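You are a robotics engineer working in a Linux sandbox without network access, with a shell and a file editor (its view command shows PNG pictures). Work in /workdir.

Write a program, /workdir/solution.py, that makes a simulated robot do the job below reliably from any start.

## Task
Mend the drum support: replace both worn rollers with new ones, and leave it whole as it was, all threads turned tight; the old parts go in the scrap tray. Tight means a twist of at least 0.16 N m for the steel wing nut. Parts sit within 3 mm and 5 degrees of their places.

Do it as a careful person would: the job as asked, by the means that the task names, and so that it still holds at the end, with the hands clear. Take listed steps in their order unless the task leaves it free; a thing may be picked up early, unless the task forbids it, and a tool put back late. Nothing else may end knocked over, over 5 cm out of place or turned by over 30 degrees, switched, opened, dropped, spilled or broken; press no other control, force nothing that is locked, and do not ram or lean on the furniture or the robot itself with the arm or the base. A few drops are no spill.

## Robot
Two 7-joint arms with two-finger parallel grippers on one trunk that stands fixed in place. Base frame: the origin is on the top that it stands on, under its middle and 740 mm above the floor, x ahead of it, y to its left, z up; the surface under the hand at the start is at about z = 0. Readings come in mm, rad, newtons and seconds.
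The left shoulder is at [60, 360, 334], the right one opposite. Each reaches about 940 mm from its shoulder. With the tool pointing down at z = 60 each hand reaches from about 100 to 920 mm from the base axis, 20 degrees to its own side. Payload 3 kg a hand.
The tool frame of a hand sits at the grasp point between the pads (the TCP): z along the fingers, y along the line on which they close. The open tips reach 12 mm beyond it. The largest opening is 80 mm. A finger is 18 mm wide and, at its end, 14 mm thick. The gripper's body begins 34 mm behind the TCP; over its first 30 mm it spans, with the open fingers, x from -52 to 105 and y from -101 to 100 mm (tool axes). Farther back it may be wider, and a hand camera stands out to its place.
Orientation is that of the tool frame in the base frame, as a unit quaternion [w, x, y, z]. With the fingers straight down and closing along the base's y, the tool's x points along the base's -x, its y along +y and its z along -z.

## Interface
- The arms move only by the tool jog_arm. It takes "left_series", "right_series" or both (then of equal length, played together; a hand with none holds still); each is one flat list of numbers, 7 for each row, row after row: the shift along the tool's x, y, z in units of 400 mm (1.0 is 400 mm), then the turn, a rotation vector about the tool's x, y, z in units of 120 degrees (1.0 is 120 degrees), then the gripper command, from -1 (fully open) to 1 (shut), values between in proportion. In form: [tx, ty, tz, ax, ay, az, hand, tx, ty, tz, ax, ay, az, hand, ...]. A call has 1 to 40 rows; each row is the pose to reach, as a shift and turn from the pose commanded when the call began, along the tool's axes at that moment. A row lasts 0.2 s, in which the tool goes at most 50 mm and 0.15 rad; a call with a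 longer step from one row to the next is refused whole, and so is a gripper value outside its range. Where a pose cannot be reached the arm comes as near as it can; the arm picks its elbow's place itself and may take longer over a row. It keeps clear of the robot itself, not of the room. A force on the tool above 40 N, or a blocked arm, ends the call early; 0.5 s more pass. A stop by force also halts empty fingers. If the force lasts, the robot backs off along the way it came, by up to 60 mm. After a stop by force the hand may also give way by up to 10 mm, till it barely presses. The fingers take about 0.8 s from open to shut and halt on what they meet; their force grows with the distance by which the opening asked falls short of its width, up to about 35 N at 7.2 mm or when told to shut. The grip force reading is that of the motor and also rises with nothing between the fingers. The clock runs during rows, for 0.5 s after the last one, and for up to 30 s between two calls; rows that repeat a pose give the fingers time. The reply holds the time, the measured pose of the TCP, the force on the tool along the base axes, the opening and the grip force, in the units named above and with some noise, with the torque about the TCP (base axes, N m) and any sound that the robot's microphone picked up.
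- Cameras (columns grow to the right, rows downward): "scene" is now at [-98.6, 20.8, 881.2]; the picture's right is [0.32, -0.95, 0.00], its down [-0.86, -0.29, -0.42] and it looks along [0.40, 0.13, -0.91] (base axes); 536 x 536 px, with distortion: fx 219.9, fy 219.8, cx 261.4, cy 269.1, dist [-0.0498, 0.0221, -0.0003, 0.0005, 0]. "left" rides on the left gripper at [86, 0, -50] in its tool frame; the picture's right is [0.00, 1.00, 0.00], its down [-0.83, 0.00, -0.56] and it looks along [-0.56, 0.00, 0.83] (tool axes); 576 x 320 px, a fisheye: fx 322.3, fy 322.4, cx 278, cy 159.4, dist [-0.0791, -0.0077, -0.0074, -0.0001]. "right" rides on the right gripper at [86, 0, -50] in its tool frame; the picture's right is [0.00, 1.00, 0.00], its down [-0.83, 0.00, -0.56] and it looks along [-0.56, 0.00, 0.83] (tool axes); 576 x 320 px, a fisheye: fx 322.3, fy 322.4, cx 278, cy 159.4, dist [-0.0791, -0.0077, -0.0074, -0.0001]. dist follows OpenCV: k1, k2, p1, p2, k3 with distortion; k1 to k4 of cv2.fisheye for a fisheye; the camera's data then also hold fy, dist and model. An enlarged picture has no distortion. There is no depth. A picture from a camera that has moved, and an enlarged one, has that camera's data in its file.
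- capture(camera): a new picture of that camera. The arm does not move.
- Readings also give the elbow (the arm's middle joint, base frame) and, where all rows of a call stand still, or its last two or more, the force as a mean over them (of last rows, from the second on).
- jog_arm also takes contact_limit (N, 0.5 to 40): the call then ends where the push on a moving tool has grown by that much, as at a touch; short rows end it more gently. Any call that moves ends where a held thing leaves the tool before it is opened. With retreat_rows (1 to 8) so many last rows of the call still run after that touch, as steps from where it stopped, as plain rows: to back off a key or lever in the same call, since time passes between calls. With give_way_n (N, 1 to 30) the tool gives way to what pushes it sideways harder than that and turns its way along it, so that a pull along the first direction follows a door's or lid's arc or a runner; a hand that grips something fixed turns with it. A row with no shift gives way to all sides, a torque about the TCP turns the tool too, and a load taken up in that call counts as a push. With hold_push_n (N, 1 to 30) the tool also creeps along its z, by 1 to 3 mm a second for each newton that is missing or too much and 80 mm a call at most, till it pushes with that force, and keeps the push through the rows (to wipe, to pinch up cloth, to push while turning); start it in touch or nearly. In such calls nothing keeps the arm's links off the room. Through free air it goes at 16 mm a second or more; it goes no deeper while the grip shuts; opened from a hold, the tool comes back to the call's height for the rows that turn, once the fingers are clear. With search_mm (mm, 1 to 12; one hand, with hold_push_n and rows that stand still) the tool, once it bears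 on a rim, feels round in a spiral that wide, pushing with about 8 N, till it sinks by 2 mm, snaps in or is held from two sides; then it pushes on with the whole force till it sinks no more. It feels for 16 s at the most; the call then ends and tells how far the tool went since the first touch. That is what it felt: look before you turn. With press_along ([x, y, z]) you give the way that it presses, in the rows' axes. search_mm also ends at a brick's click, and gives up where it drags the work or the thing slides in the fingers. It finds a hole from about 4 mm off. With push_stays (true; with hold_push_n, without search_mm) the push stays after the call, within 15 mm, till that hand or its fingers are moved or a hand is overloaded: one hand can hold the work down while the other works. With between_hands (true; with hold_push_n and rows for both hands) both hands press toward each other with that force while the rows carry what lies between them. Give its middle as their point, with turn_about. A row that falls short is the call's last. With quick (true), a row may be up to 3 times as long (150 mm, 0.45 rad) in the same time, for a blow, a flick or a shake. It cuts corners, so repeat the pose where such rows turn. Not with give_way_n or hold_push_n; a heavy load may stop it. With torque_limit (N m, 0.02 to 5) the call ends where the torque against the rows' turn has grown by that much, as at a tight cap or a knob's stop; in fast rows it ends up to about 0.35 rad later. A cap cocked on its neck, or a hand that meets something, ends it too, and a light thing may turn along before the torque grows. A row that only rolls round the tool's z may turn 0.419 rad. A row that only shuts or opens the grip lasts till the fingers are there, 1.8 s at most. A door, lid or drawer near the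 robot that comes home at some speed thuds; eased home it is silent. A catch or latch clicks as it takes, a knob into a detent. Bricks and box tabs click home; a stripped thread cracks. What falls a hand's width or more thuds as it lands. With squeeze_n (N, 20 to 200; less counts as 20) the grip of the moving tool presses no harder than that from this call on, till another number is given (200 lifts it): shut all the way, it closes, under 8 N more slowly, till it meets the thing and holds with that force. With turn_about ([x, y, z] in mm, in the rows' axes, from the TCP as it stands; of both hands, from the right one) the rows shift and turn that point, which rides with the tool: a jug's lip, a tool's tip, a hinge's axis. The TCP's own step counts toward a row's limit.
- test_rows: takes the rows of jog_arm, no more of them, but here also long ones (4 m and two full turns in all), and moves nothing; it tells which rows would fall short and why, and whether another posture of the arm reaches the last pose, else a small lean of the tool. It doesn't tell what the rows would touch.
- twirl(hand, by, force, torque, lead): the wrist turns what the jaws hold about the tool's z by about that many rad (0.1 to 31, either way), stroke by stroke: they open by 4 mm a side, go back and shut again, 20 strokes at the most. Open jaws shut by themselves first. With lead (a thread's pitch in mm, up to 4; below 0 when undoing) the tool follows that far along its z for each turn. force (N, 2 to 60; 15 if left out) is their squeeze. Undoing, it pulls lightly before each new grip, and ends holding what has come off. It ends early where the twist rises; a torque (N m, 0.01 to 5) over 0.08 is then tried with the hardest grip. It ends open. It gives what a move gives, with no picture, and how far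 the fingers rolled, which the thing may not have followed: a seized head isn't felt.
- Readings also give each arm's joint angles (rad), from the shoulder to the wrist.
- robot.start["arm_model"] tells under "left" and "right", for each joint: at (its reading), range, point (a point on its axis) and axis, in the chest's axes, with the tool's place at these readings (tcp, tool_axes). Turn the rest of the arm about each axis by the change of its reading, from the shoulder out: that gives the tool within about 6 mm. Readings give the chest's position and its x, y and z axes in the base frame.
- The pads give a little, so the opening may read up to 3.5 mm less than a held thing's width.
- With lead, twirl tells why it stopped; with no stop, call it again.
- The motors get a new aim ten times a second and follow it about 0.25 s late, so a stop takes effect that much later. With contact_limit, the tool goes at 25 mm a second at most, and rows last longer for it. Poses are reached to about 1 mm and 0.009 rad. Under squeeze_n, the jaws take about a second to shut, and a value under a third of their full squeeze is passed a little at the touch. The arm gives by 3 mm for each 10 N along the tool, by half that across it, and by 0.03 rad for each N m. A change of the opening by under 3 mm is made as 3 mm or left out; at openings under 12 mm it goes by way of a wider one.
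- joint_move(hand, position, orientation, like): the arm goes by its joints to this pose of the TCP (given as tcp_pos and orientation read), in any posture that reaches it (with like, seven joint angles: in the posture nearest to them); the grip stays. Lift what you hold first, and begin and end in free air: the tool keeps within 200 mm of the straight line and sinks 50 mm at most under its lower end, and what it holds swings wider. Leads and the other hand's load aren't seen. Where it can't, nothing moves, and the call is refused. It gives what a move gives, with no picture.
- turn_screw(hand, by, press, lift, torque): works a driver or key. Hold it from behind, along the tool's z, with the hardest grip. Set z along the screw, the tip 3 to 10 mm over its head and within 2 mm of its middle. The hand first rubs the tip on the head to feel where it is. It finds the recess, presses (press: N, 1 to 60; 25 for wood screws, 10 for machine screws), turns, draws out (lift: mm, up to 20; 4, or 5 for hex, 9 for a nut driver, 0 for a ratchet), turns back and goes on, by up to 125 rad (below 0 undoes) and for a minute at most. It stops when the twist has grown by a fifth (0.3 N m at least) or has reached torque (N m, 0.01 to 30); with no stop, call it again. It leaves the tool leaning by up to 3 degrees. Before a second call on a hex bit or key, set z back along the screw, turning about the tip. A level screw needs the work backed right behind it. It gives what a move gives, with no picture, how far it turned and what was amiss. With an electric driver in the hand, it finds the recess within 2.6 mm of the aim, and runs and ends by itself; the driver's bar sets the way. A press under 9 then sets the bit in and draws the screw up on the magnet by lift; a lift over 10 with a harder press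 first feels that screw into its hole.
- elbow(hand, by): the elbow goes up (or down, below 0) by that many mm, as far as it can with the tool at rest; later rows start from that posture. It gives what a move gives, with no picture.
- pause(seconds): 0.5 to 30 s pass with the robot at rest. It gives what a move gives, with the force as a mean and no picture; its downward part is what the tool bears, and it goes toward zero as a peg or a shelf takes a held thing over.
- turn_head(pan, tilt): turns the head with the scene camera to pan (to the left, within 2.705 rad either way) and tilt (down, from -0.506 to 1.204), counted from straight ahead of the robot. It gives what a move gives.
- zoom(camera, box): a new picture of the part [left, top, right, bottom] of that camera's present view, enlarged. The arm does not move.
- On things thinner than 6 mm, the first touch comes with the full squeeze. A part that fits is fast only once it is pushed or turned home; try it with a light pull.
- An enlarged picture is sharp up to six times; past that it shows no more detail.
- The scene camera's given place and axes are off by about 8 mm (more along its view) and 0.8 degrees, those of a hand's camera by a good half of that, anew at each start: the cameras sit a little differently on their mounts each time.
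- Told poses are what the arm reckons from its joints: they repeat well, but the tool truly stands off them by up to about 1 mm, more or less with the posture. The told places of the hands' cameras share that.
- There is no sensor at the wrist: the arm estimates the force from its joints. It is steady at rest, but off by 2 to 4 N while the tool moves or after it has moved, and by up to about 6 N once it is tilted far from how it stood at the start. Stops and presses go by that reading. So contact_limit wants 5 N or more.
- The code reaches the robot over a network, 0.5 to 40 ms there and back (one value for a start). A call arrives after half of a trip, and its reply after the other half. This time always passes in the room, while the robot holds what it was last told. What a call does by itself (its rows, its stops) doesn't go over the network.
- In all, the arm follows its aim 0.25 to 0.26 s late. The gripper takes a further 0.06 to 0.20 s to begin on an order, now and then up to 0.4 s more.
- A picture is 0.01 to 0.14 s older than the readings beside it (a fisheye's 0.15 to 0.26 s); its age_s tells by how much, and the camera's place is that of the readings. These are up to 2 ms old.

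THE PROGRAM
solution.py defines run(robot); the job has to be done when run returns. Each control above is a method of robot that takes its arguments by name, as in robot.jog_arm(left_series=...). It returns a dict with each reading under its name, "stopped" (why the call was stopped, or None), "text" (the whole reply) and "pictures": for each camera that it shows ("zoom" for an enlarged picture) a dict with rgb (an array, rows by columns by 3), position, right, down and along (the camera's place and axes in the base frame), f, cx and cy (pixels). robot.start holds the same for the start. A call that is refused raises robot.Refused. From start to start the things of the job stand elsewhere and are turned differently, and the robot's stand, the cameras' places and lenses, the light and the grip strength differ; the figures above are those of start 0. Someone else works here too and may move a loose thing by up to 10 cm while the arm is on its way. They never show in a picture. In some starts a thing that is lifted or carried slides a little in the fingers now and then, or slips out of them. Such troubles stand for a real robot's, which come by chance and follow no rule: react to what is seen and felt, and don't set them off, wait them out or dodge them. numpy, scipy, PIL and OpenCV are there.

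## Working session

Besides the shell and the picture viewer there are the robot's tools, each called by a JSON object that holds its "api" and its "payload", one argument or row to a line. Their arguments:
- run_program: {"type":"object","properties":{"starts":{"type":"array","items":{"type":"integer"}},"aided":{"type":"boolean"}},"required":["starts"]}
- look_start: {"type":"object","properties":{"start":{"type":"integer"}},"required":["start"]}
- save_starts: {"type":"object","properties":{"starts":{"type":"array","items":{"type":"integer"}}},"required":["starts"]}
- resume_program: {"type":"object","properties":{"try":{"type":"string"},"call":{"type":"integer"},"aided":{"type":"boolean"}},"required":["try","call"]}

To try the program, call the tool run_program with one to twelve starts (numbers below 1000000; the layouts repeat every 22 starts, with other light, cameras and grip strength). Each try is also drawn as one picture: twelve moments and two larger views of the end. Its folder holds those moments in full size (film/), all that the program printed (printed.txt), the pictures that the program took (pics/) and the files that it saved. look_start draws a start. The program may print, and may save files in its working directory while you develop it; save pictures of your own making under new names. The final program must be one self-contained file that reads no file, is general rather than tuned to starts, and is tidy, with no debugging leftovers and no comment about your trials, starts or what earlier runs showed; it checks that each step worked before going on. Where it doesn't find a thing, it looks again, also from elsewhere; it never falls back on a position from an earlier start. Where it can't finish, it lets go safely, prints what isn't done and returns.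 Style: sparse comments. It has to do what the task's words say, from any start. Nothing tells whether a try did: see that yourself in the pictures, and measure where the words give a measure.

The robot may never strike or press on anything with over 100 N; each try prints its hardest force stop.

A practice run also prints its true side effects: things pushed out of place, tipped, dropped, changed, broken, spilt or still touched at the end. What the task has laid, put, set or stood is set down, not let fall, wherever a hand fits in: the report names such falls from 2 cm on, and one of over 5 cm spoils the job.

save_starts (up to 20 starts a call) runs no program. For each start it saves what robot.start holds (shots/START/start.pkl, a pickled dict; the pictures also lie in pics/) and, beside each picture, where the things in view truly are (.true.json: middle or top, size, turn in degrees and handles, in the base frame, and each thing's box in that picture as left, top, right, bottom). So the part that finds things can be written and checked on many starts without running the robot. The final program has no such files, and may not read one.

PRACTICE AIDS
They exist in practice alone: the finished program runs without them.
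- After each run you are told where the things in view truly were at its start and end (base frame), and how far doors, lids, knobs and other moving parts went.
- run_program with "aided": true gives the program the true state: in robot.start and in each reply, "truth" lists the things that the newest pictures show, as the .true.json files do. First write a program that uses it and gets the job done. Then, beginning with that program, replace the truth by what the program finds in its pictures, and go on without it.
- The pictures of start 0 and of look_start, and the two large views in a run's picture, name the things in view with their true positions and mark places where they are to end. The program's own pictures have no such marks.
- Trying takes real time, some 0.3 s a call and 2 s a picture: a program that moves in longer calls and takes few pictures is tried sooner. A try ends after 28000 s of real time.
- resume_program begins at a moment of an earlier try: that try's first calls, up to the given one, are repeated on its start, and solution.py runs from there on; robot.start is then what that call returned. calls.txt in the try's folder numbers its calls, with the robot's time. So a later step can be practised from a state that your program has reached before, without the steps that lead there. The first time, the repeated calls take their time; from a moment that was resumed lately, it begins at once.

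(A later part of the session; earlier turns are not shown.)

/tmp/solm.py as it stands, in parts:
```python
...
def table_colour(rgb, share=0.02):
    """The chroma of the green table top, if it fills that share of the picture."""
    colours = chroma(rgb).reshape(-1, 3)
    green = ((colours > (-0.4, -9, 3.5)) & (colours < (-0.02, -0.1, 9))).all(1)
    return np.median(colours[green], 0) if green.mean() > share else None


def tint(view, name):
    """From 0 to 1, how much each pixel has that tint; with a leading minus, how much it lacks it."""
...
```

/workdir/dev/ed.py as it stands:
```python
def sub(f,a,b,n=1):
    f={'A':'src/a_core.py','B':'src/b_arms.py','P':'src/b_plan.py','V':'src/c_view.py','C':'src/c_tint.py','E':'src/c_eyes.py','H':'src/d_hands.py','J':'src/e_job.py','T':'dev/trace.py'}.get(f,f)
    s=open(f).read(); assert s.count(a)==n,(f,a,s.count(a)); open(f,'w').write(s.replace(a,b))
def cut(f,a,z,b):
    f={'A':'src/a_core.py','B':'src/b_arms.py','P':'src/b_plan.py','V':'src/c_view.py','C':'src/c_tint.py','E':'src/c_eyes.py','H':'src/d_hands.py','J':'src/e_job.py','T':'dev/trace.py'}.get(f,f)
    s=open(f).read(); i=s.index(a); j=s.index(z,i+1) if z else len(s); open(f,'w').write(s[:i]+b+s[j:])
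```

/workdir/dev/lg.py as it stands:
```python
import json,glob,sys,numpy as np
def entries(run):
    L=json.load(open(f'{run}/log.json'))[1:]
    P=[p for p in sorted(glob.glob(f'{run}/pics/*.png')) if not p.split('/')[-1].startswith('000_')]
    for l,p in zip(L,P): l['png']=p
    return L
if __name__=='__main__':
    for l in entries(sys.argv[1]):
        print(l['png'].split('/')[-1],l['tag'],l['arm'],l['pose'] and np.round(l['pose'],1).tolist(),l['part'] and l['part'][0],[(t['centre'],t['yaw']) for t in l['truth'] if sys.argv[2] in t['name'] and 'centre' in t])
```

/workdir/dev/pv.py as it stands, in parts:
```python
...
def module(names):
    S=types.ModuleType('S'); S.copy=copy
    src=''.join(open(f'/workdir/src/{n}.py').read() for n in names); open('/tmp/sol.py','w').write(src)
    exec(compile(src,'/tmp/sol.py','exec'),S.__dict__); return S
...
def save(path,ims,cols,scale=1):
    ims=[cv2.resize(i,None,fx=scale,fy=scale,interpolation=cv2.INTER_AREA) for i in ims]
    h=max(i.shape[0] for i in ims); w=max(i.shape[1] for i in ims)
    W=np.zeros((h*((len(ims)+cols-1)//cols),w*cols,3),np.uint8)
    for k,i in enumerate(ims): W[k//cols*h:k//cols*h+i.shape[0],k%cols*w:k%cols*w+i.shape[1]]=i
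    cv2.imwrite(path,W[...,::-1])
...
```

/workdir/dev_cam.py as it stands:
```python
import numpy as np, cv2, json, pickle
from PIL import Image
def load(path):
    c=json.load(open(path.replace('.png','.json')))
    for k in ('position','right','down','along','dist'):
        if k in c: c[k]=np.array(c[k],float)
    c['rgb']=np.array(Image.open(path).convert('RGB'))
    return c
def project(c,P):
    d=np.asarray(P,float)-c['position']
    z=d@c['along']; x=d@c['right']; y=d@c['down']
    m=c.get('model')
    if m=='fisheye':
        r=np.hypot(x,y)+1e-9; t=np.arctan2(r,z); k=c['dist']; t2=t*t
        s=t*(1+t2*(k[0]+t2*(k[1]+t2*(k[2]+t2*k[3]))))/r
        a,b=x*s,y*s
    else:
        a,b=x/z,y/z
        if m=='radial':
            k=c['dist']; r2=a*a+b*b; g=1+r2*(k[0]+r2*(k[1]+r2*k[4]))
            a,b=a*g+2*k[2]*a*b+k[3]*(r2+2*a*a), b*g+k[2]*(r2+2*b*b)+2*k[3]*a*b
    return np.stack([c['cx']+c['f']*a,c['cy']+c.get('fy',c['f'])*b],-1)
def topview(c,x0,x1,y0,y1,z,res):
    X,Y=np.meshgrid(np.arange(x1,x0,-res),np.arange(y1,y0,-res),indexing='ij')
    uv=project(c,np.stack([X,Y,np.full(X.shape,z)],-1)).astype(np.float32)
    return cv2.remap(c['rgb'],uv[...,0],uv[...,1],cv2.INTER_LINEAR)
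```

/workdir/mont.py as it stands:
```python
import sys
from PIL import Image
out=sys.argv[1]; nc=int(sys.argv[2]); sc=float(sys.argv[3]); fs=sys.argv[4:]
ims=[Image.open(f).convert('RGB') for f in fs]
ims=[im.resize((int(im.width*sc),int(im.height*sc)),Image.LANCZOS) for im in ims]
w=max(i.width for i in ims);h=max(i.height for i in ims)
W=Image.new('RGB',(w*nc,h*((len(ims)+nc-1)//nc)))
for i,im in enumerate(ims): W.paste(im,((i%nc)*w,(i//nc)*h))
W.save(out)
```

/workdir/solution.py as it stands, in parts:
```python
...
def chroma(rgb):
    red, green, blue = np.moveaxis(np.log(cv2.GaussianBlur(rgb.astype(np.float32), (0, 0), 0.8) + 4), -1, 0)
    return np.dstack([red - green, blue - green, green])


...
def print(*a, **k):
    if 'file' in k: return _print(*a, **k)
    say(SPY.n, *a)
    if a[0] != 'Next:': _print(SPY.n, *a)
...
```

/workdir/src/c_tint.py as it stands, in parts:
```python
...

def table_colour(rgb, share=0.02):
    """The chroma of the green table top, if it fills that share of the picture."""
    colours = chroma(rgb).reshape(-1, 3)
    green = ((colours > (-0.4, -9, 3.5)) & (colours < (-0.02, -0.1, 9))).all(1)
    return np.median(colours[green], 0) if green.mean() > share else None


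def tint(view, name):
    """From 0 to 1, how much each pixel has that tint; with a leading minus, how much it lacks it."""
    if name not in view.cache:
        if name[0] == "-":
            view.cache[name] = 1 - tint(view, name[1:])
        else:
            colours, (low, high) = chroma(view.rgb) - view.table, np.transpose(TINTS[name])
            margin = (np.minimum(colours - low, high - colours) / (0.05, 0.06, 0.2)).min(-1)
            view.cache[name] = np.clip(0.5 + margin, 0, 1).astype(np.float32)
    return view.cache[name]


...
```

```bash
cd /workdir && P=runs/040_start31/pics; python mont.py /tmp/a.png 4 0.5 $P/449_zoom.png $P/476_zoom.png $P/478_zoom.png $P/514_zoom.png $P/538_zoom.png $P/564_zoom.png $P/566_zoom.png $P/492_zoom.png $P/496_zoom.png $P/499_zoom.png $P/454_left.png $P/458_left.png; cat > /tmp/q.py <<'E'
import sys; sys.path.insert(0,'/workdir')
import numpy as np, cv2
from PIL import Image
import solution as S
for n in '449_zoom 454_left 458_left 461_left 464_zoom 467_zoom 471_zoom 476_zoom 478_zoom 492_zoom 496_zoom 499_zoom 514_zoom 538_zoom 564_zoom 566_zoom'.split():
    rgb=np.array(Image.open(f'/workdir/runs/040_start31/pics/{n}.png').convert('RGB'))
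    c=S.chroma(rgb); h,w=c.shape[:2]
    col=c.reshape(-1,3); green=((col>(-0.4,-9,3.5))&(col<(-0.02,-0.1,9))).all(1)
    print(n,rgb.shape,round(green.mean(),2),np.round(np.median(col[green],0),2))
E
cd /tmp && python q.py
```

```text
449_zoom (576, 576, 3) 0.0 [-0.02 -0.34  4.25]
454_left (320, 576, 3) 0.01 [-0.03 -0.33  4.56]
458_left (320, 576, 3) 0.0 [-0.04 -0.18  4.64]
461_left (320, 576, 3) 0.0 [-0.02 -0.32  4.61]
464_zoom (576, 576, 3) 0.0 [-0.02 -0.35  4.38]
467_zoom (576, 576, 3) 0.0 [-0.02 -0.36  4.56]
471_zoom (576, 576, 3) 0.01 [-0.02 -0.34  4.27]
476_zoom (576, 576, 3) 0.0 [-0.02 -0.36  4.27]
478_zoom (576, 576, 3) 0.0 [-0.02 -0.36  4.57]
492_zoom (576, 576, 3) 0.0 [-0.02 -0.35  4.21]
496_zoom (576, 576, 3) 0.0 [-0.02 -0.36  4.55]
499_zoom (576, 576, 3) 0.0 [-0.02 -0.36  4.5 ]
514_zoom (576, 576, 3) 0.0 [-0.02 -0.35  4.4 ]
538_zoom (576, 576, 3) 0.0 [-0.02 -0.35  4.41]
564_zoom (576, 576, 3) 0.0 [-0.02 -0.38  4.52]
566_zoom (576, 576, 3) 0.0 [-0.02 -0.37  4.51]
```

View /tmp/a.png

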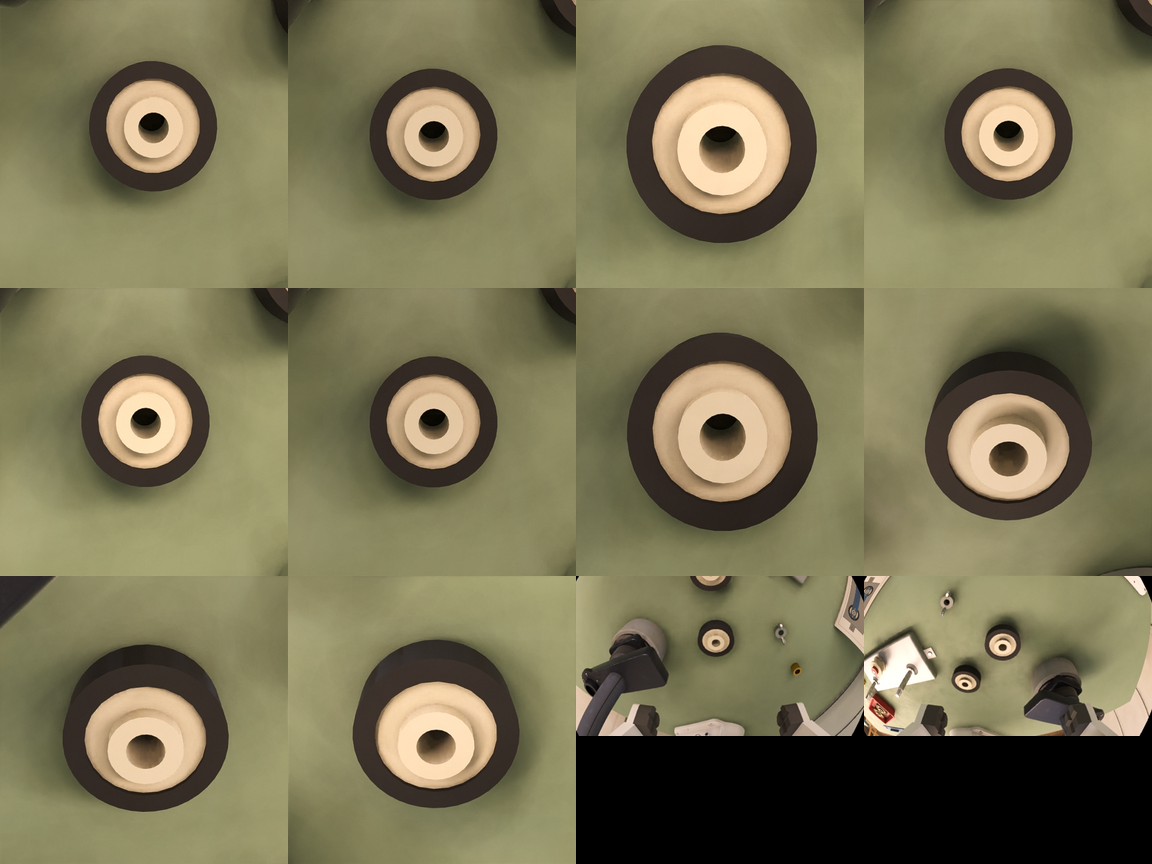

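{"api": "save_starts", "payload": {
  "starts": [200,201,202,203,204,205,206,207,208,209,210,211,212,213,214,215,216,217,218,219]
}}

```text
shots/200: start.pkl, pics/000_scene.true.json, pics/000_right.true.json, pics/000_left.true.json
shots/201: start.pkl, pics/000_scene.true.json, pics/000_right.true.json, pics/000_left.true.json
shots/202: start.pkl, pics/000_scene.true.json, pics/000_right.true.json, pics/000_left.true.json
shots/203: start.pkl, pics/000_scene.true.json, pics/000_right.true.json, pics/000_left.true.json
shots/204: start.pkl, pics/000_scene.true.json, pics/000_right.true.json, pics/000_left.true.json
shots/205: start.pkl, pics/000_scene.true.json, pics/000_right.true.json, pics/000_left.true.json
shots/206: start.pkl, pics/000_scene.true.json, pics/000_right.true.json, pics/000_left.true.json
shots/207: start.pkl, pics/000_scene.true.json, pics/000_right.true.json, pics/000_left.true.json
shots/208: start.pkl, pics/000_scene.true.json, pics/000_right.true.json, pics/000_left.true.json
shots/209: start.pkl, pics/000_scene.true.json, pics/000_right.true.json, pics/000_left.true.json
shots/210: start.pkl, pics/000_scene.true.json, pics/000_right.true.json, pics/000_left.true.json
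shots/211: start.pkl, pics/000_scene.true.json, pics/000_right.true.json, pics/000_left.true.json
shots/212: start.pkl, pics/000_scene.true.json, pics/000_right.true.json, pics/000_left.true.json
shots/213: start.pkl, pics/000_scene.true.json, pics/000_right.true.json, pics/000_left.true.json
shots/214: start.pkl, pics/000_scene.true.json, pics/000_right.true.json, pics/000_left.true.json
shots/215: start.pkl, pics/000_scene.true.json, pics/000_right.true.json, pics/000_left.true.json
shots/216: start.pkl, pics/000_scene.true.json, pics/000_right.true.json, pics/000_left.true.json
shots/217: start.pkl, pics/000_scene.true.json, pics/000_right.true.json, pics/000_left.true.json
shots/218: start.pkl, pics/000_scene.true.json, pics/000_right.true.json, pics/000_left.true.json
shots/219: start.pkl, pics/000_scene.true.json, pics/000_right.true.json, pics/000_left.true.json
```

{"api": "save_starts", "payload": {
  "starts": [220,221,222,223,224,225,226,227,228,229,230,231,232,233,234,235,236,237,238,239]
}}

```text
shots/220: start.pkl, pics/000_scene.true.json, pics/000_right.true.json, pics/000_left.true.json
shots/221: start.pkl, pics/000_scene.true.json, pics/000_right.true.json, pics/000_left.true.json
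shots/222: start.pkl, pics/000_scene.true.json, pics/000_right.true.json, pics/000_left.true.json
shots/223: start.pkl, pics/000_scene.true.json, pics/000_right.true.json, pics/000_left.true.json
shots/224: start.pkl, pics/000_scene.true.json, pics/000_right.true.json, pics/000_left.true.json
shots/225: start.pkl, pics/000_scene.true.json, pics/000_right.true.json, pics/000_left.true.json
shots/226: start.pkl, pics/000_scene.true.json, pics/000_right.true.json, pics/000_left.true.json
shots/227: start.pkl, pics/000_scene.true.json, pics/000_right.true.json, pics/000_left.true.json
shots/228: start.pkl, pics/000_scene.true.json, pics/000_right.true.json, pics/000_left.true.json
shots/229: start.pkl, pics/000_scene.true.json, pics/000_right.true.json, pics/000_left.true.json
shots/230: start.pkl, pics/000_scene.true.json, pics/000_right.true.json, pics/000_left.true.json
shots/231: start.pkl, pics/000_scene.true.json, pics/000_right.true.json, pics/000_left.true.json
shots/232: start.pkl, pics/000_scene.true.json, pics/000_right.true.json, pics/000_left.true.json
shots/233: start.pkl, pics/000_scene.true.json, pics/000_right.true.json, pics/000_left.true.json
shots/234: start.pkl, pics/000_scene.true.json, pics/000_right.true.json, pics/000_left.true.json
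shots/235: start.pkl, pics/000_scene.true.json, pics/000_right.true.json, pics/000_left.true.json
shots/236: start.pkl, pics/000_scene.true.json, pics/000_right.true.json, pics/000_left.true.json
shots/237: start.pkl, pics/000_scene.true.json, pics/000_right.true.json, pics/000_left.true.json
shots/238: start.pkl, pics/000_scene.true.json, pics/000_right.true.json, pics/000_left.true.json
shots/239: start.pkl, pics/000_scene.true.json, pics/000_right.true.json, pics/000_left.true.json
```

{"api": "save_starts", "payload": {
  "starts": [240,241,242,243,244,245,246,247,248,249,250,251,252,253,254,255,256,257,258,259]
}}

```text
shots/240: start.pkl, pics/000_scene.true.json, pics/000_right.true.json, pics/000_left.true.json
shots/241: start.pkl, pics/000_scene.true.json, pics/000_right.true.json, pics/000_left.true.json
shots/242: start.pkl, pics/000_scene.true.json, pics/000_right.true.json, pics/000_left.true.json
shots/243: start.pkl, pics/000_scene.true.json, pics/000_right.true.json, pics/000_left.true.json
shots/244: start.pkl, pics/000_scene.true.json, pics/000_right.true.json, pics/000_left.true.json
shots/245: start.pkl, pics/000_scene.true.json, pics/000_right.true.json, pics/000_left.true.json
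shots/246: start.pkl, pics/000_scene.true.json, pics/000_right.true.json, pics/000_left.true.json
shots/247: start.pkl, pics/000_scene.true.json, pics/000_right.true.json, pics/000_left.true.json
shots/248: start.pkl, pics/000_scene.true.json, pics/000_right.true.json, pics/000_left.true.json
shots/249: start.pkl, pics/000_scene.true.json, pics/000_right.true.json, pics/000_left.true.json
shots/250: start.pkl, pics/000_scene.true.json, pics/000_right.true.json, pics/000_left.true.json
shots/251: start.pkl, pics/000_scene.true.json, pics/000_right.true.json, pics/000_left.true.json
shots/252: start.pkl, pics/000_scene.true.json, pics/000_right.true.json, pics/000_left.true.json
shots/253: start.pkl, pics/000_scene.true.json, pics/000_right.true.json, pics/000_left.true.json
shots/254: start.pkl, pics/000_scene.true.json, pics/000_right.true.json, pics/000_left.true.json
shots/255: start.pkl, pics/000_scene.true.json, pics/000_right.true.json, pics/000_left.true.json
shots/256: start.pkl, pics/000_scene.true.json, pics/000_right.true.json, pics/000_left.true.json
shots/257: start.pkl, pics/000_scene.true.json, pics/000_right.true.json, pics/000_left.true.json
shots/258: start.pkl, pics/000_scene.true.json, pics/000_right.true.json, pics/000_left.true.json
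shots/259: start.pkl, pics/000_scene.true.json, pics/000_right.true.json, pics/000_left.true.json
```

```bash
cd /workdir && ls shots | wc -l && ls shots/200 shots/200/pics && cat dev/surv.py | head -40
```

```text
102
shots/200:
pics
start.pkl

shots/200/pics:
000_left.json
000_left.png
000_left.true.json
000_right.json
000_right.png
000_right.true.json
000_scene.json
000_scene.png
000_scene.true.json
import sys,glob,pickle,time; sys.path.insert(0,'/workdir/dev')
from pv import *
S=module(['a_core','c_view','c_tint']); np.set_printoptions(suppress=True,linewidth=200)
PI=np.pi
for i in map(int,sys.argv[1:]):
    st=pickle.load(open(f'shots/{i}/start.pkl','rb')); T=json.load(open(f'shots/{i}/pics/000_scene.true.json'))['things']
    t0=time.time()
    v=S.View(st['pictures']['scene']); v.table=S.table_colour(v.rgb); V=[v]
    G=S.table_top(V); P=G[:,:3]*(1,1,0); P=(P[:,None]+S.grid([0,8],[0,8],[0])).reshape(-1,3)
    g=lambda n:[t for t in T if t['name']==n]
    sc,c,y=S.locate(V,S.SUPPORT_SWATCHES,P,np.arange(0,2*PI,PI/30))
    b=g('tie bar')[0]; d=(c-b['centre'])*(1,1,0); idl=g('idler pulley')
    o=f"{i} sup {sc:.2f} {d[:2].round()} {np.degrees(S.wrap(y-np.radians(b['yaw']),PI)):.1f} {'ok' if not idl or S.heading(y+PI/2)@(np.array(idl[0]['centre'])-b['centre'])>0 else 'FLIP'}"
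    sc,c,y=S.locate(V,S.TRAY_SWATCHES,P,np.arange(0,PI,PI/30))
    b=g('scrap tray'); o+=f" | tray {sc:.2f} "+(f"{(c-d-b[0]['centre'])[:2].round()} {np.degrees(S.wrap(y-np.radians(b[0]['yaw']),PI)):.1f}" if b else '')
    Q=P
    for k in range(3):
        sc,c,y=S.locate(V,S.ROLLER_SWATCHES,Q,[0]); Q=Q[S.flat_distance(Q,c)>50]
        b=min(g('new roller'),key=lambda t:S.flat_distance(t['centre'],c)); o+=f" | r {sc:.2f} "+(f"{(c-d-b['centre'])[:2].round()}" if k<2 else '')
    Q=G[:,:3]*(1,1,0)
    sc,c,y=S.locate(V,S.LEAFLET_SWATCHES,Q[(G[:,2]<1)&(G[:,3]>30)],np.arange(-PI,0,PI/30))
    b=g('drum support leaflet')[0]; yaw=np.radians(b['yaw']); cc=np.array(b['centre'])
    if S.heading(yaw+PI/2)@cc<0: yaw+=PI
    o+=f" | leaf {sc:.2f} {((c-d-cc)@S.spin(yaw)+(0,96.5,0))[:2].round()} {np.degrees(S.wrap(y-yaw)):.1f}"
    print(o,round(time.time()-t0,1))
```

```bash
cd /workdir && cat dev/pv.py | head -30; cat > dev/cast.py <<'E'
import sys,glob,pickle; sys.path.insert(0,'/workdir/dev')
from pv import *
S=module(['a_core','c_view','c_tint']); np.set_printoptions(suppress=True,linewidth=200)
rows=[]
for d in sorted(glob.glob('shots/*'),key=lambda d:int(d.split('/')[1])):
    st=pickle.load(open(d+'/start.pkl','rb'))
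    for k,cam in enumerate(('scene','left','right')):
        rgb=np.array(st['pictures'][cam]['rgb']); c=S.chroma(rgb).reshape(-1,3)
        g=(-(c[:,0]+c[:,1])/2>0.11)&(c[:,0]<0.15)&(c[:,0]>-0.45)&(c[:,1]<-0.05)&(c[:,2]>3.5)
        old=S.table_colour(rgb); 
        rows.append((int(d.split('/')[1]),k,g.mean(),*np.median(c[g],0),*(old if old is not None else [np.nan]*3),*np.percentile(c[g,0],[5,95]),*np.percentile(c[g,1],[5,95])))
R=np.array(rows); np.save('/tmp/cast.npy',R)
for k in range(3):
    r=R[R[:,1]==k]
    print(k,'share',np.percentile(r[:,2],[0,5,50]).round(2))
    for name,v in (('rg',r[:,3]),('bg',r[:,4]),('green',-(r[:,3]+r[:,4])/2),('warm',(r[:,3]-r[:,4])/2),('lum',r[:,5])):
        print('  ',name,np.percentile(v,[0,2,10,50,90,98,100]).round(3), v.std().round(3))
d=np.abs(R[:,3:6]-R[:,6:9]); bad=~(d[:,:2].max(1)<0.015)
print(R[bad].round(2))
E
python dev/cast.py
```

```text
import sys,types,json,copy,numpy as np,cv2
sys.path.insert(0,'/workdir'); sys.path.insert(0,'/workdir/dev')
from dev_cam import load
from lg import entries
def module(names):
    S=types.ModuleType('S'); S.copy=copy
    src=''.join(open(f'/workdir/src/{n}.py').read() for n in names); open('/tmp/sol.py','w').write(src)
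    exec(compile(src,'/tmp/sol.py','exec'),S.__dict__); return S
def draw(S,sightings,solids=(),scale=1):
    ims={}
    for view,shape,axes,place in sightings:
        im=ims.setdefault(id(view.rgb),cv2.resize(view.rgb,None,fx=scale,fy=scale))
        p,t=S.seen_edges(view,shape,axes,place,solids)
        for u in view.project(place+p@axes.T): cv2.circle(im,tuple(np.round(((u+.5)*scale-.5)*8).astype(int)),12,(255,0,255),-1,cv2.LINE_AA,3)
    return list(ims.values())
def save(path,ims,cols,scale=1):
    ims=[cv2.resize(i,None,fx=scale,fy=scale,interpolation=cv2.INTER_AREA) for i in ims]
    h=max(i.shape[0] for i in ims); w=max(i.shape[1] for i in ims)
    W=np.zeros((h*((len(ims)+cols-1)//cols),w*cols,3),np.uint8)
    for k,i in enumerate(ims): W[k//cols*h:k//cols*h+i.shape[0],k%cols*w:k%cols*w+i.shape[1]]=i
    cv2.imwrite(path,W[...,::-1])
def view_of(S,l,err=None):
    v=S.View(load(l['png']),l['tcp'],l['axes'],l['width']) if l['arm'] else S.View(load(l['png']))
    return v if err is None else v.corrected(err)
def true_support(S,run):
    t=json.load(open(run+'/log.json'))[0]['truth']; b=[x for x in t if x['name']=='tie bar'][0]; i=[x for x in t if x['name']=='idler pulley'][0]
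    yaw=np.radians(b['yaw'])
    if S.heading(yaw+np.pi/2)@(np.array(i['centre'])-b['centre'])<0: yaw+=np.pi
    n=np.mean([x['centre'] for x in t if x['name'] in('worn roller','tie bar','steel wing nut')],0)
    return S.Support(n,yaw)
0 share [0.1  0.12 0.16]
   rg [-0.186 -0.152 -0.118 -0.083 -0.047 -0.008  0.029] 0.033
   bg [-0.351 -0.339 -0.3   -0.255 -0.202 -0.164 -0.136] 0.04
   green [0.142 0.15  0.156 0.168 0.183 0.195 0.198] 0.011
   warm [-0.025  0.007  0.044  0.087  0.124  0.163  0.187] 0.035
   lum [4.456 4.63  4.724 4.852 4.972 5.024 5.075] 0.102
1 share [0.17 0.28 0.46]
   rg [-0.182 -0.159 -0.13  -0.079 -0.04  -0.005  0.019] 0.039
   bg [-0.33  -0.322 -0.284 -0.228 -0.178 -0.145 -0.138] 0.042
   green [0.125 0.133 0.138 0.151 0.175 0.195 0.206] 0.015
   warm [-0.022 -0.001  0.027  0.072  0.126  0.14   0.158] 0.037
   lum [4.664 4.719 4.857 5.057 5.194 5.273 5.4  ] 0.137
2 share [0.03 0.08 0.2 ]
   rg [-0.165 -0.142 -0.114 -0.069 -0.029 -0.017 -0.002] 0.033
   bg [-0.337 -0.322 -0.281 -0.228 -0.182 -0.152 -0.137] 0.039
   green [0.119 0.123 0.131 0.149 0.175 0.196 0.208] 0.017
   warm [-0.014  0.016  0.036  0.08   0.122  0.131  0.136] 0.031
   lum [4.624 4.675 4.773 4.977 5.13  5.176 5.303] 0.135
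[[  0.     2.     0.14  -0.03  -0.26   5.    -0.03  -0.29   4.85  -0.15  -0.01  -0.33  -0.09]
 [  9.     2.     0.08  -0.1   -0.16   5.11  -0.09  -0.14   5.18  -0.16  -0.08  -0.21  -0.13]
 [ 13.     1.     0.39  -0.01  -0.27   4.96  -0.03  -0.28   4.9   -0.03   0.01  -0.32  -0.23]
 [ 15.     0.     0.2   -0.03  -0.29   4.92  -0.04  -0.31   4.89  -0.2    0.    -0.33  -0.09]
 [ 17.     2.     0.08  -0.02  -0.23   4.91  -0.03  -0.21   5.09  -0.05   0.    -0.28  -0.19]
 [ 19.     2.     0.03  -0.05  -0.21   5.13  -0.04  -0.17   5.27  -0.25  -0.03  -0.26  -0.07]
 [ 23.     1.     0.38  -0.08  -0.2    5.1   -0.08  -0.18   5.14  -0.11  -0.07  -0.24  -0.15]
 [ 24.     2.     0.12  -0.05  -0.21   4.91  -0.05  -0.19   5.    -0.11  -0.03  -0.25  -0.18]
 [ 29.     1.     0.39  -0.    -0.27   4.99  -0.03  -0.27   4.89  -0.14   0.02  -0.34  -0.12]
 [ 31.     1.     0.34   0.02  -0.3    5.    -0.12  -0.11   4.87  -0.01   0.04  -0.36  -0.25]
 [ 37.     2.     0.04  -0.    -0.23   4.88    nan    nan    nan  -0.2    0.02  -0.28  -0.09]
 [ 42.     1.     0.33  -0.08  -0.2    5.09  -0.07  -0.18   5.2   -0.1   -0.05  -0.24  -0.16]
 [211.     1.     0.41  -0.07  -0.23   5.06  -0.06  -0.21   5.12  -0.09  -0.05  -0.26  -0.17]
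 [213.     2.     0.14  -0.09  -0.22   5.    -0.08  -0.19   5.13  -0.14  -0.06  -0.26  -0.15]
 [218.     1.     0.28  -0.1   -0.17   4.98  -0.08  -0.15   5.07  -0.13  -0.08  -0.21  -0.14]
 [218.     2.     0.05  -0.06  -0.18   5.02  -0.04  -0.15   5.15  -0.12  -0.04  -0.22  -0.15]
 [219.     0.     0.2   -0.01  -0.34   4.79  -0.03  -0.35   4.72  -0.04   0.02  -0.39  -0.24]
 [220.     2.     0.18  -0.08  -0.23   5.12  -0.07  -0.22   5.11  -0.24  -0.05  -0.3   -0.07]
 [224.     1.     0.32  -0.08  -0.18   5.13  -0.07  -0.17   5.22  -0.1   -0.06  -0.22  -0.16]
 [226.     2.     0.17  -0.09  -0.21   5.1   -0.08  -0.19   5.17  -0.15  -0.06  -0.26  -0.16]
 [227.     1.     0.27  -0.07  -0.18   5.22  -0.05  -0.16   5.35  -0.1   -0.04  -0.25  -0.16]
 [228.     1.     0.51  -0.01  -0.29   5.08  -0.03  -0.32   4.93  -0.12   0.01  -0.35  -0.16]
 [235.     2.     0.07  -0.06  -0.21   4.95  -0.04  -0.18   5.08  -0.18  -0.02  -0.27  -0.1 ]
 [236.     2.     0.27  -0.03  -0.27   4.77  -0.03  -0.29   4.71  -0.08  -0.    -0.33  -0.21]
 [244.     1.     0.41  -0.    -0.27   5.01  -0.03  -0.27   4.85  -0.03   0.01  -0.33  -0.23]
 [244.     2.     0.17  -0.02  -0.28   4.78  -0.05  -0.3    4.7   -0.08   0.    -0.32  -0.22]
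 [245.     2.     0.17  -0.    -0.27   5.02    nan    nan    nan  -0.13   0.02  -0.31  -0.17]
 [247.     0.     0.17   0.03  -0.34   4.74  -0.12  -0.12   4.89  -0.15   0.06  -0.38  -0.12]
 [249.     2.     0.13  -0.06  -0.22   4.88  -0.05  -0.2    5.06  -0.12  -0.03  -0.27  -0.18]
 [252.     0.     0.15  -0.01  -0.31   4.97  -0.12  -0.12   4.97  -0.18   0.02  -0.34  -0.1 ]
 [252.     1.     0.37  -0.05  -0.23   5.11  -0.05  -0.21   5.2   -0.07  -0.03  -0.26  -0.18]
 [253.     0.     0.21  -0.03  -0.29   4.92  -0.03  -0.31   4.86  -0.2   -0.    -0.33  -0.08]]
```

```bash
cd /workdir && PYTHONPATH=dev python - <<'E'
from ed import *
cut('C','def table_colour','def tint(','''def table_colour(rgb, share=0.02):
    """The chroma of the green table top, if it fills that share of the picture."""
    colours = chroma(rgb).reshape(-1, 3)
    colours, least = colours[colours[:, 2] > 3.5], share * len(colours)
    red, blue, _ = colours.T
    green = (red + blue < -0.2) & (red > -0.3) & (red < 0.16) & (blue < -0.07)
    for _ in range(3):
        if green.sum() <= least:
            return None
        table = np.median(colours[green], 0)
        green = np.hypot(red - table[0], blue - table[1]) < 0.08
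    return table


''')
E
python dev/cast.py; python - <<'E'
import numpy as np
R=np.load('/tmp/cast.npy'); print('nan',np.isnan(R[:,6]).sum()); print(np.nanpercentile(-(R[:,6]+R[:,7])/2,[0,2,10,50,100]).round(3))
E
```

```text
0 share [0.1  0.12 0.16]
   rg [-0.186 -0.152 -0.118 -0.083 -0.047 -0.008  0.029] 0.033
   bg [-0.351 -0.339 -0.3   -0.255 -0.202 -0.164 -0.136] 0.04
   green [0.142 0.15  0.156 0.168 0.183 0.195 0.198] 0.011
   warm [-0.025  0.007  0.044  0.087  0.124  0.163  0.187] 0.035
   lum [4.456 4.63  4.724 4.852 4.972 5.024 5.075] 0.102
1 share [0.17 0.28 0.46]
   rg [-0.182 -0.159 -0.13  -0.079 -0.04  -0.005  0.019] 0.039
   bg [-0.33  -0.322 -0.284 -0.228 -0.178 -0.145 -0.138] 0.042
   green [0.125 0.133 0.138 0.151 0.175 0.195 0.206] 0.015
   warm [-0.022 -0.001  0.027  0.072  0.126  0.14   0.158] 0.037
   lum [4.664 4.719 4.857 5.057 5.194 5.273 5.4  ] 0.137
2 share [0.03 0.08 0.2 ]
   rg [-0.165 -0.142 -0.114 -0.069 -0.029 -0.017 -0.002] 0.033
   bg [-0.337 -0.322 -0.281 -0.228 -0.182 -0.152 -0.137] 0.039
   green [0.119 0.123 0.131 0.149 0.175 0.196 0.208] 0.017
   warm [-0.014  0.016  0.036  0.08   0.122  0.131  0.136] 0.031
   lum [4.624 4.675 4.773 4.977 5.13  5.176 5.303] 0.135
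[[  4.     0.     0.25  -0.07  -0.29   4.67  -0.07  -0.31   4.64  -0.23  -0.03  -0.34  -0.08]
 [  7.     2.     0.12  -0.03  -0.25   4.7   -0.01  -0.22   4.95  -0.19   0.    -0.3   -0.08]
 [  9.     2.     0.08  -0.1   -0.16   5.11  -0.08  -0.12   5.12  -0.16  -0.08  -0.21  -0.13]
 [ 13.     1.     0.39  -0.01  -0.27   4.96  -0.    -0.25   5.05  -0.03   0.01  -0.32  -0.23]
 [ 17.     2.     0.08  -0.02  -0.23   4.91  -0.    -0.2    5.12  -0.05   0.    -0.28  -0.19]
 [ 19.     2.     0.03  -0.05  -0.21   5.13  -0.04  -0.16   5.27  -0.25  -0.03  -0.26  -0.07]
 [ 20.     2.     0.12  -0.04  -0.21   5.04  -0.03  -0.19   5.13  -0.05  -0.02  -0.25  -0.18]
 [ 23.     1.     0.38  -0.08  -0.2    5.1   -0.08  -0.18   5.14  -0.11  -0.07  -0.24  -0.15]
 [ 24.     2.     0.12  -0.05  -0.21   4.91  -0.04  -0.19   5.01  -0.11  -0.03  -0.25  -0.18]
 [ 29.     2.     0.15  -0.06  -0.22   4.94  -0.04  -0.2    5.04  -0.11  -0.02  -0.29  -0.18]
 [ 37.     2.     0.04  -0.    -0.23   4.88   0.01  -0.2    5.11  -0.2    0.02  -0.28  -0.09]
 [ 42.     1.     0.33  -0.08  -0.2    5.09  -0.07  -0.18   5.2   -0.1   -0.05  -0.24  -0.16]
 [216.     1.     0.46  -0.03  -0.24   5.18  -0.03  -0.23   5.22  -0.05  -0.02  -0.31  -0.2 ]
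 [218.     1.     0.28  -0.1   -0.17   4.98  -0.08  -0.15   5.07  -0.13  -0.08  -0.21  -0.14]
 [218.     2.     0.05  -0.06  -0.18   5.02  -0.04  -0.14   5.16  -0.12  -0.04  -0.22  -0.15]
 [220.     0.     0.19  -0.1   -0.28   4.86  -0.1   -0.29   4.82  -0.28  -0.06  -0.32  -0.06]
 [224.     0.     0.14  -0.09  -0.26   4.89  -0.08  -0.28   4.86  -0.24  -0.04  -0.31  -0.06]
 [224.     1.     0.32  -0.08  -0.18   5.13  -0.07  -0.16   5.23  -0.1   -0.06  -0.22  -0.16]
 [226.     2.     0.17  -0.09  -0.21   5.1   -0.08  -0.19   5.19  -0.15  -0.06  -0.26  -0.16]
 [227.     1.     0.27  -0.07  -0.18   5.22  -0.05  -0.16   5.35  -0.1   -0.04  -0.25  -0.16]
 [235.     1.     0.43  -0.06  -0.21   5.15  -0.06  -0.19   5.19  -0.09  -0.05  -0.28  -0.17]
 [235.     2.     0.07  -0.06  -0.21   4.95  -0.04  -0.17   5.03  -0.18  -0.02  -0.27  -0.1 ]
 [237.     2.     0.17  -0.05  -0.22   4.98  -0.04  -0.21   5.04  -0.08  -0.03  -0.26  -0.19]
 [240.     0.     0.23  -0.08  -0.32   4.86  -0.08  -0.34   4.83  -0.24  -0.02  -0.37  -0.12]
 [249.     2.     0.13  -0.06  -0.22   4.88  -0.05  -0.19   5.07  -0.12  -0.03  -0.27  -0.18]
 [251.     2.     0.17  -0.12  -0.18   5.06  -0.1   -0.16   5.2   -0.2   -0.08  -0.22  -0.13]
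 [252.     1.     0.37  -0.05  -0.23   5.11  -0.05  -0.21   5.2   -0.07  -0.03  -0.26  -0.18]
 [252.     2.     0.08  -0.09  -0.16   5.12  -0.08  -0.14   5.15  -0.11  -0.08  -0.17  -0.14]
 [257.     2.     0.11  -0.02  -0.24   4.97  -0.01  -0.22   5.11  -0.08   0.    -0.28  -0.2 ]
 [258.     1.     0.38  -0.05  -0.24   5.1   -0.04  -0.22   5.19  -0.07  -0.02  -0.28  -0.2 ]]
nan 0
[0.091 0.104 0.128 0.155 0.209]
```

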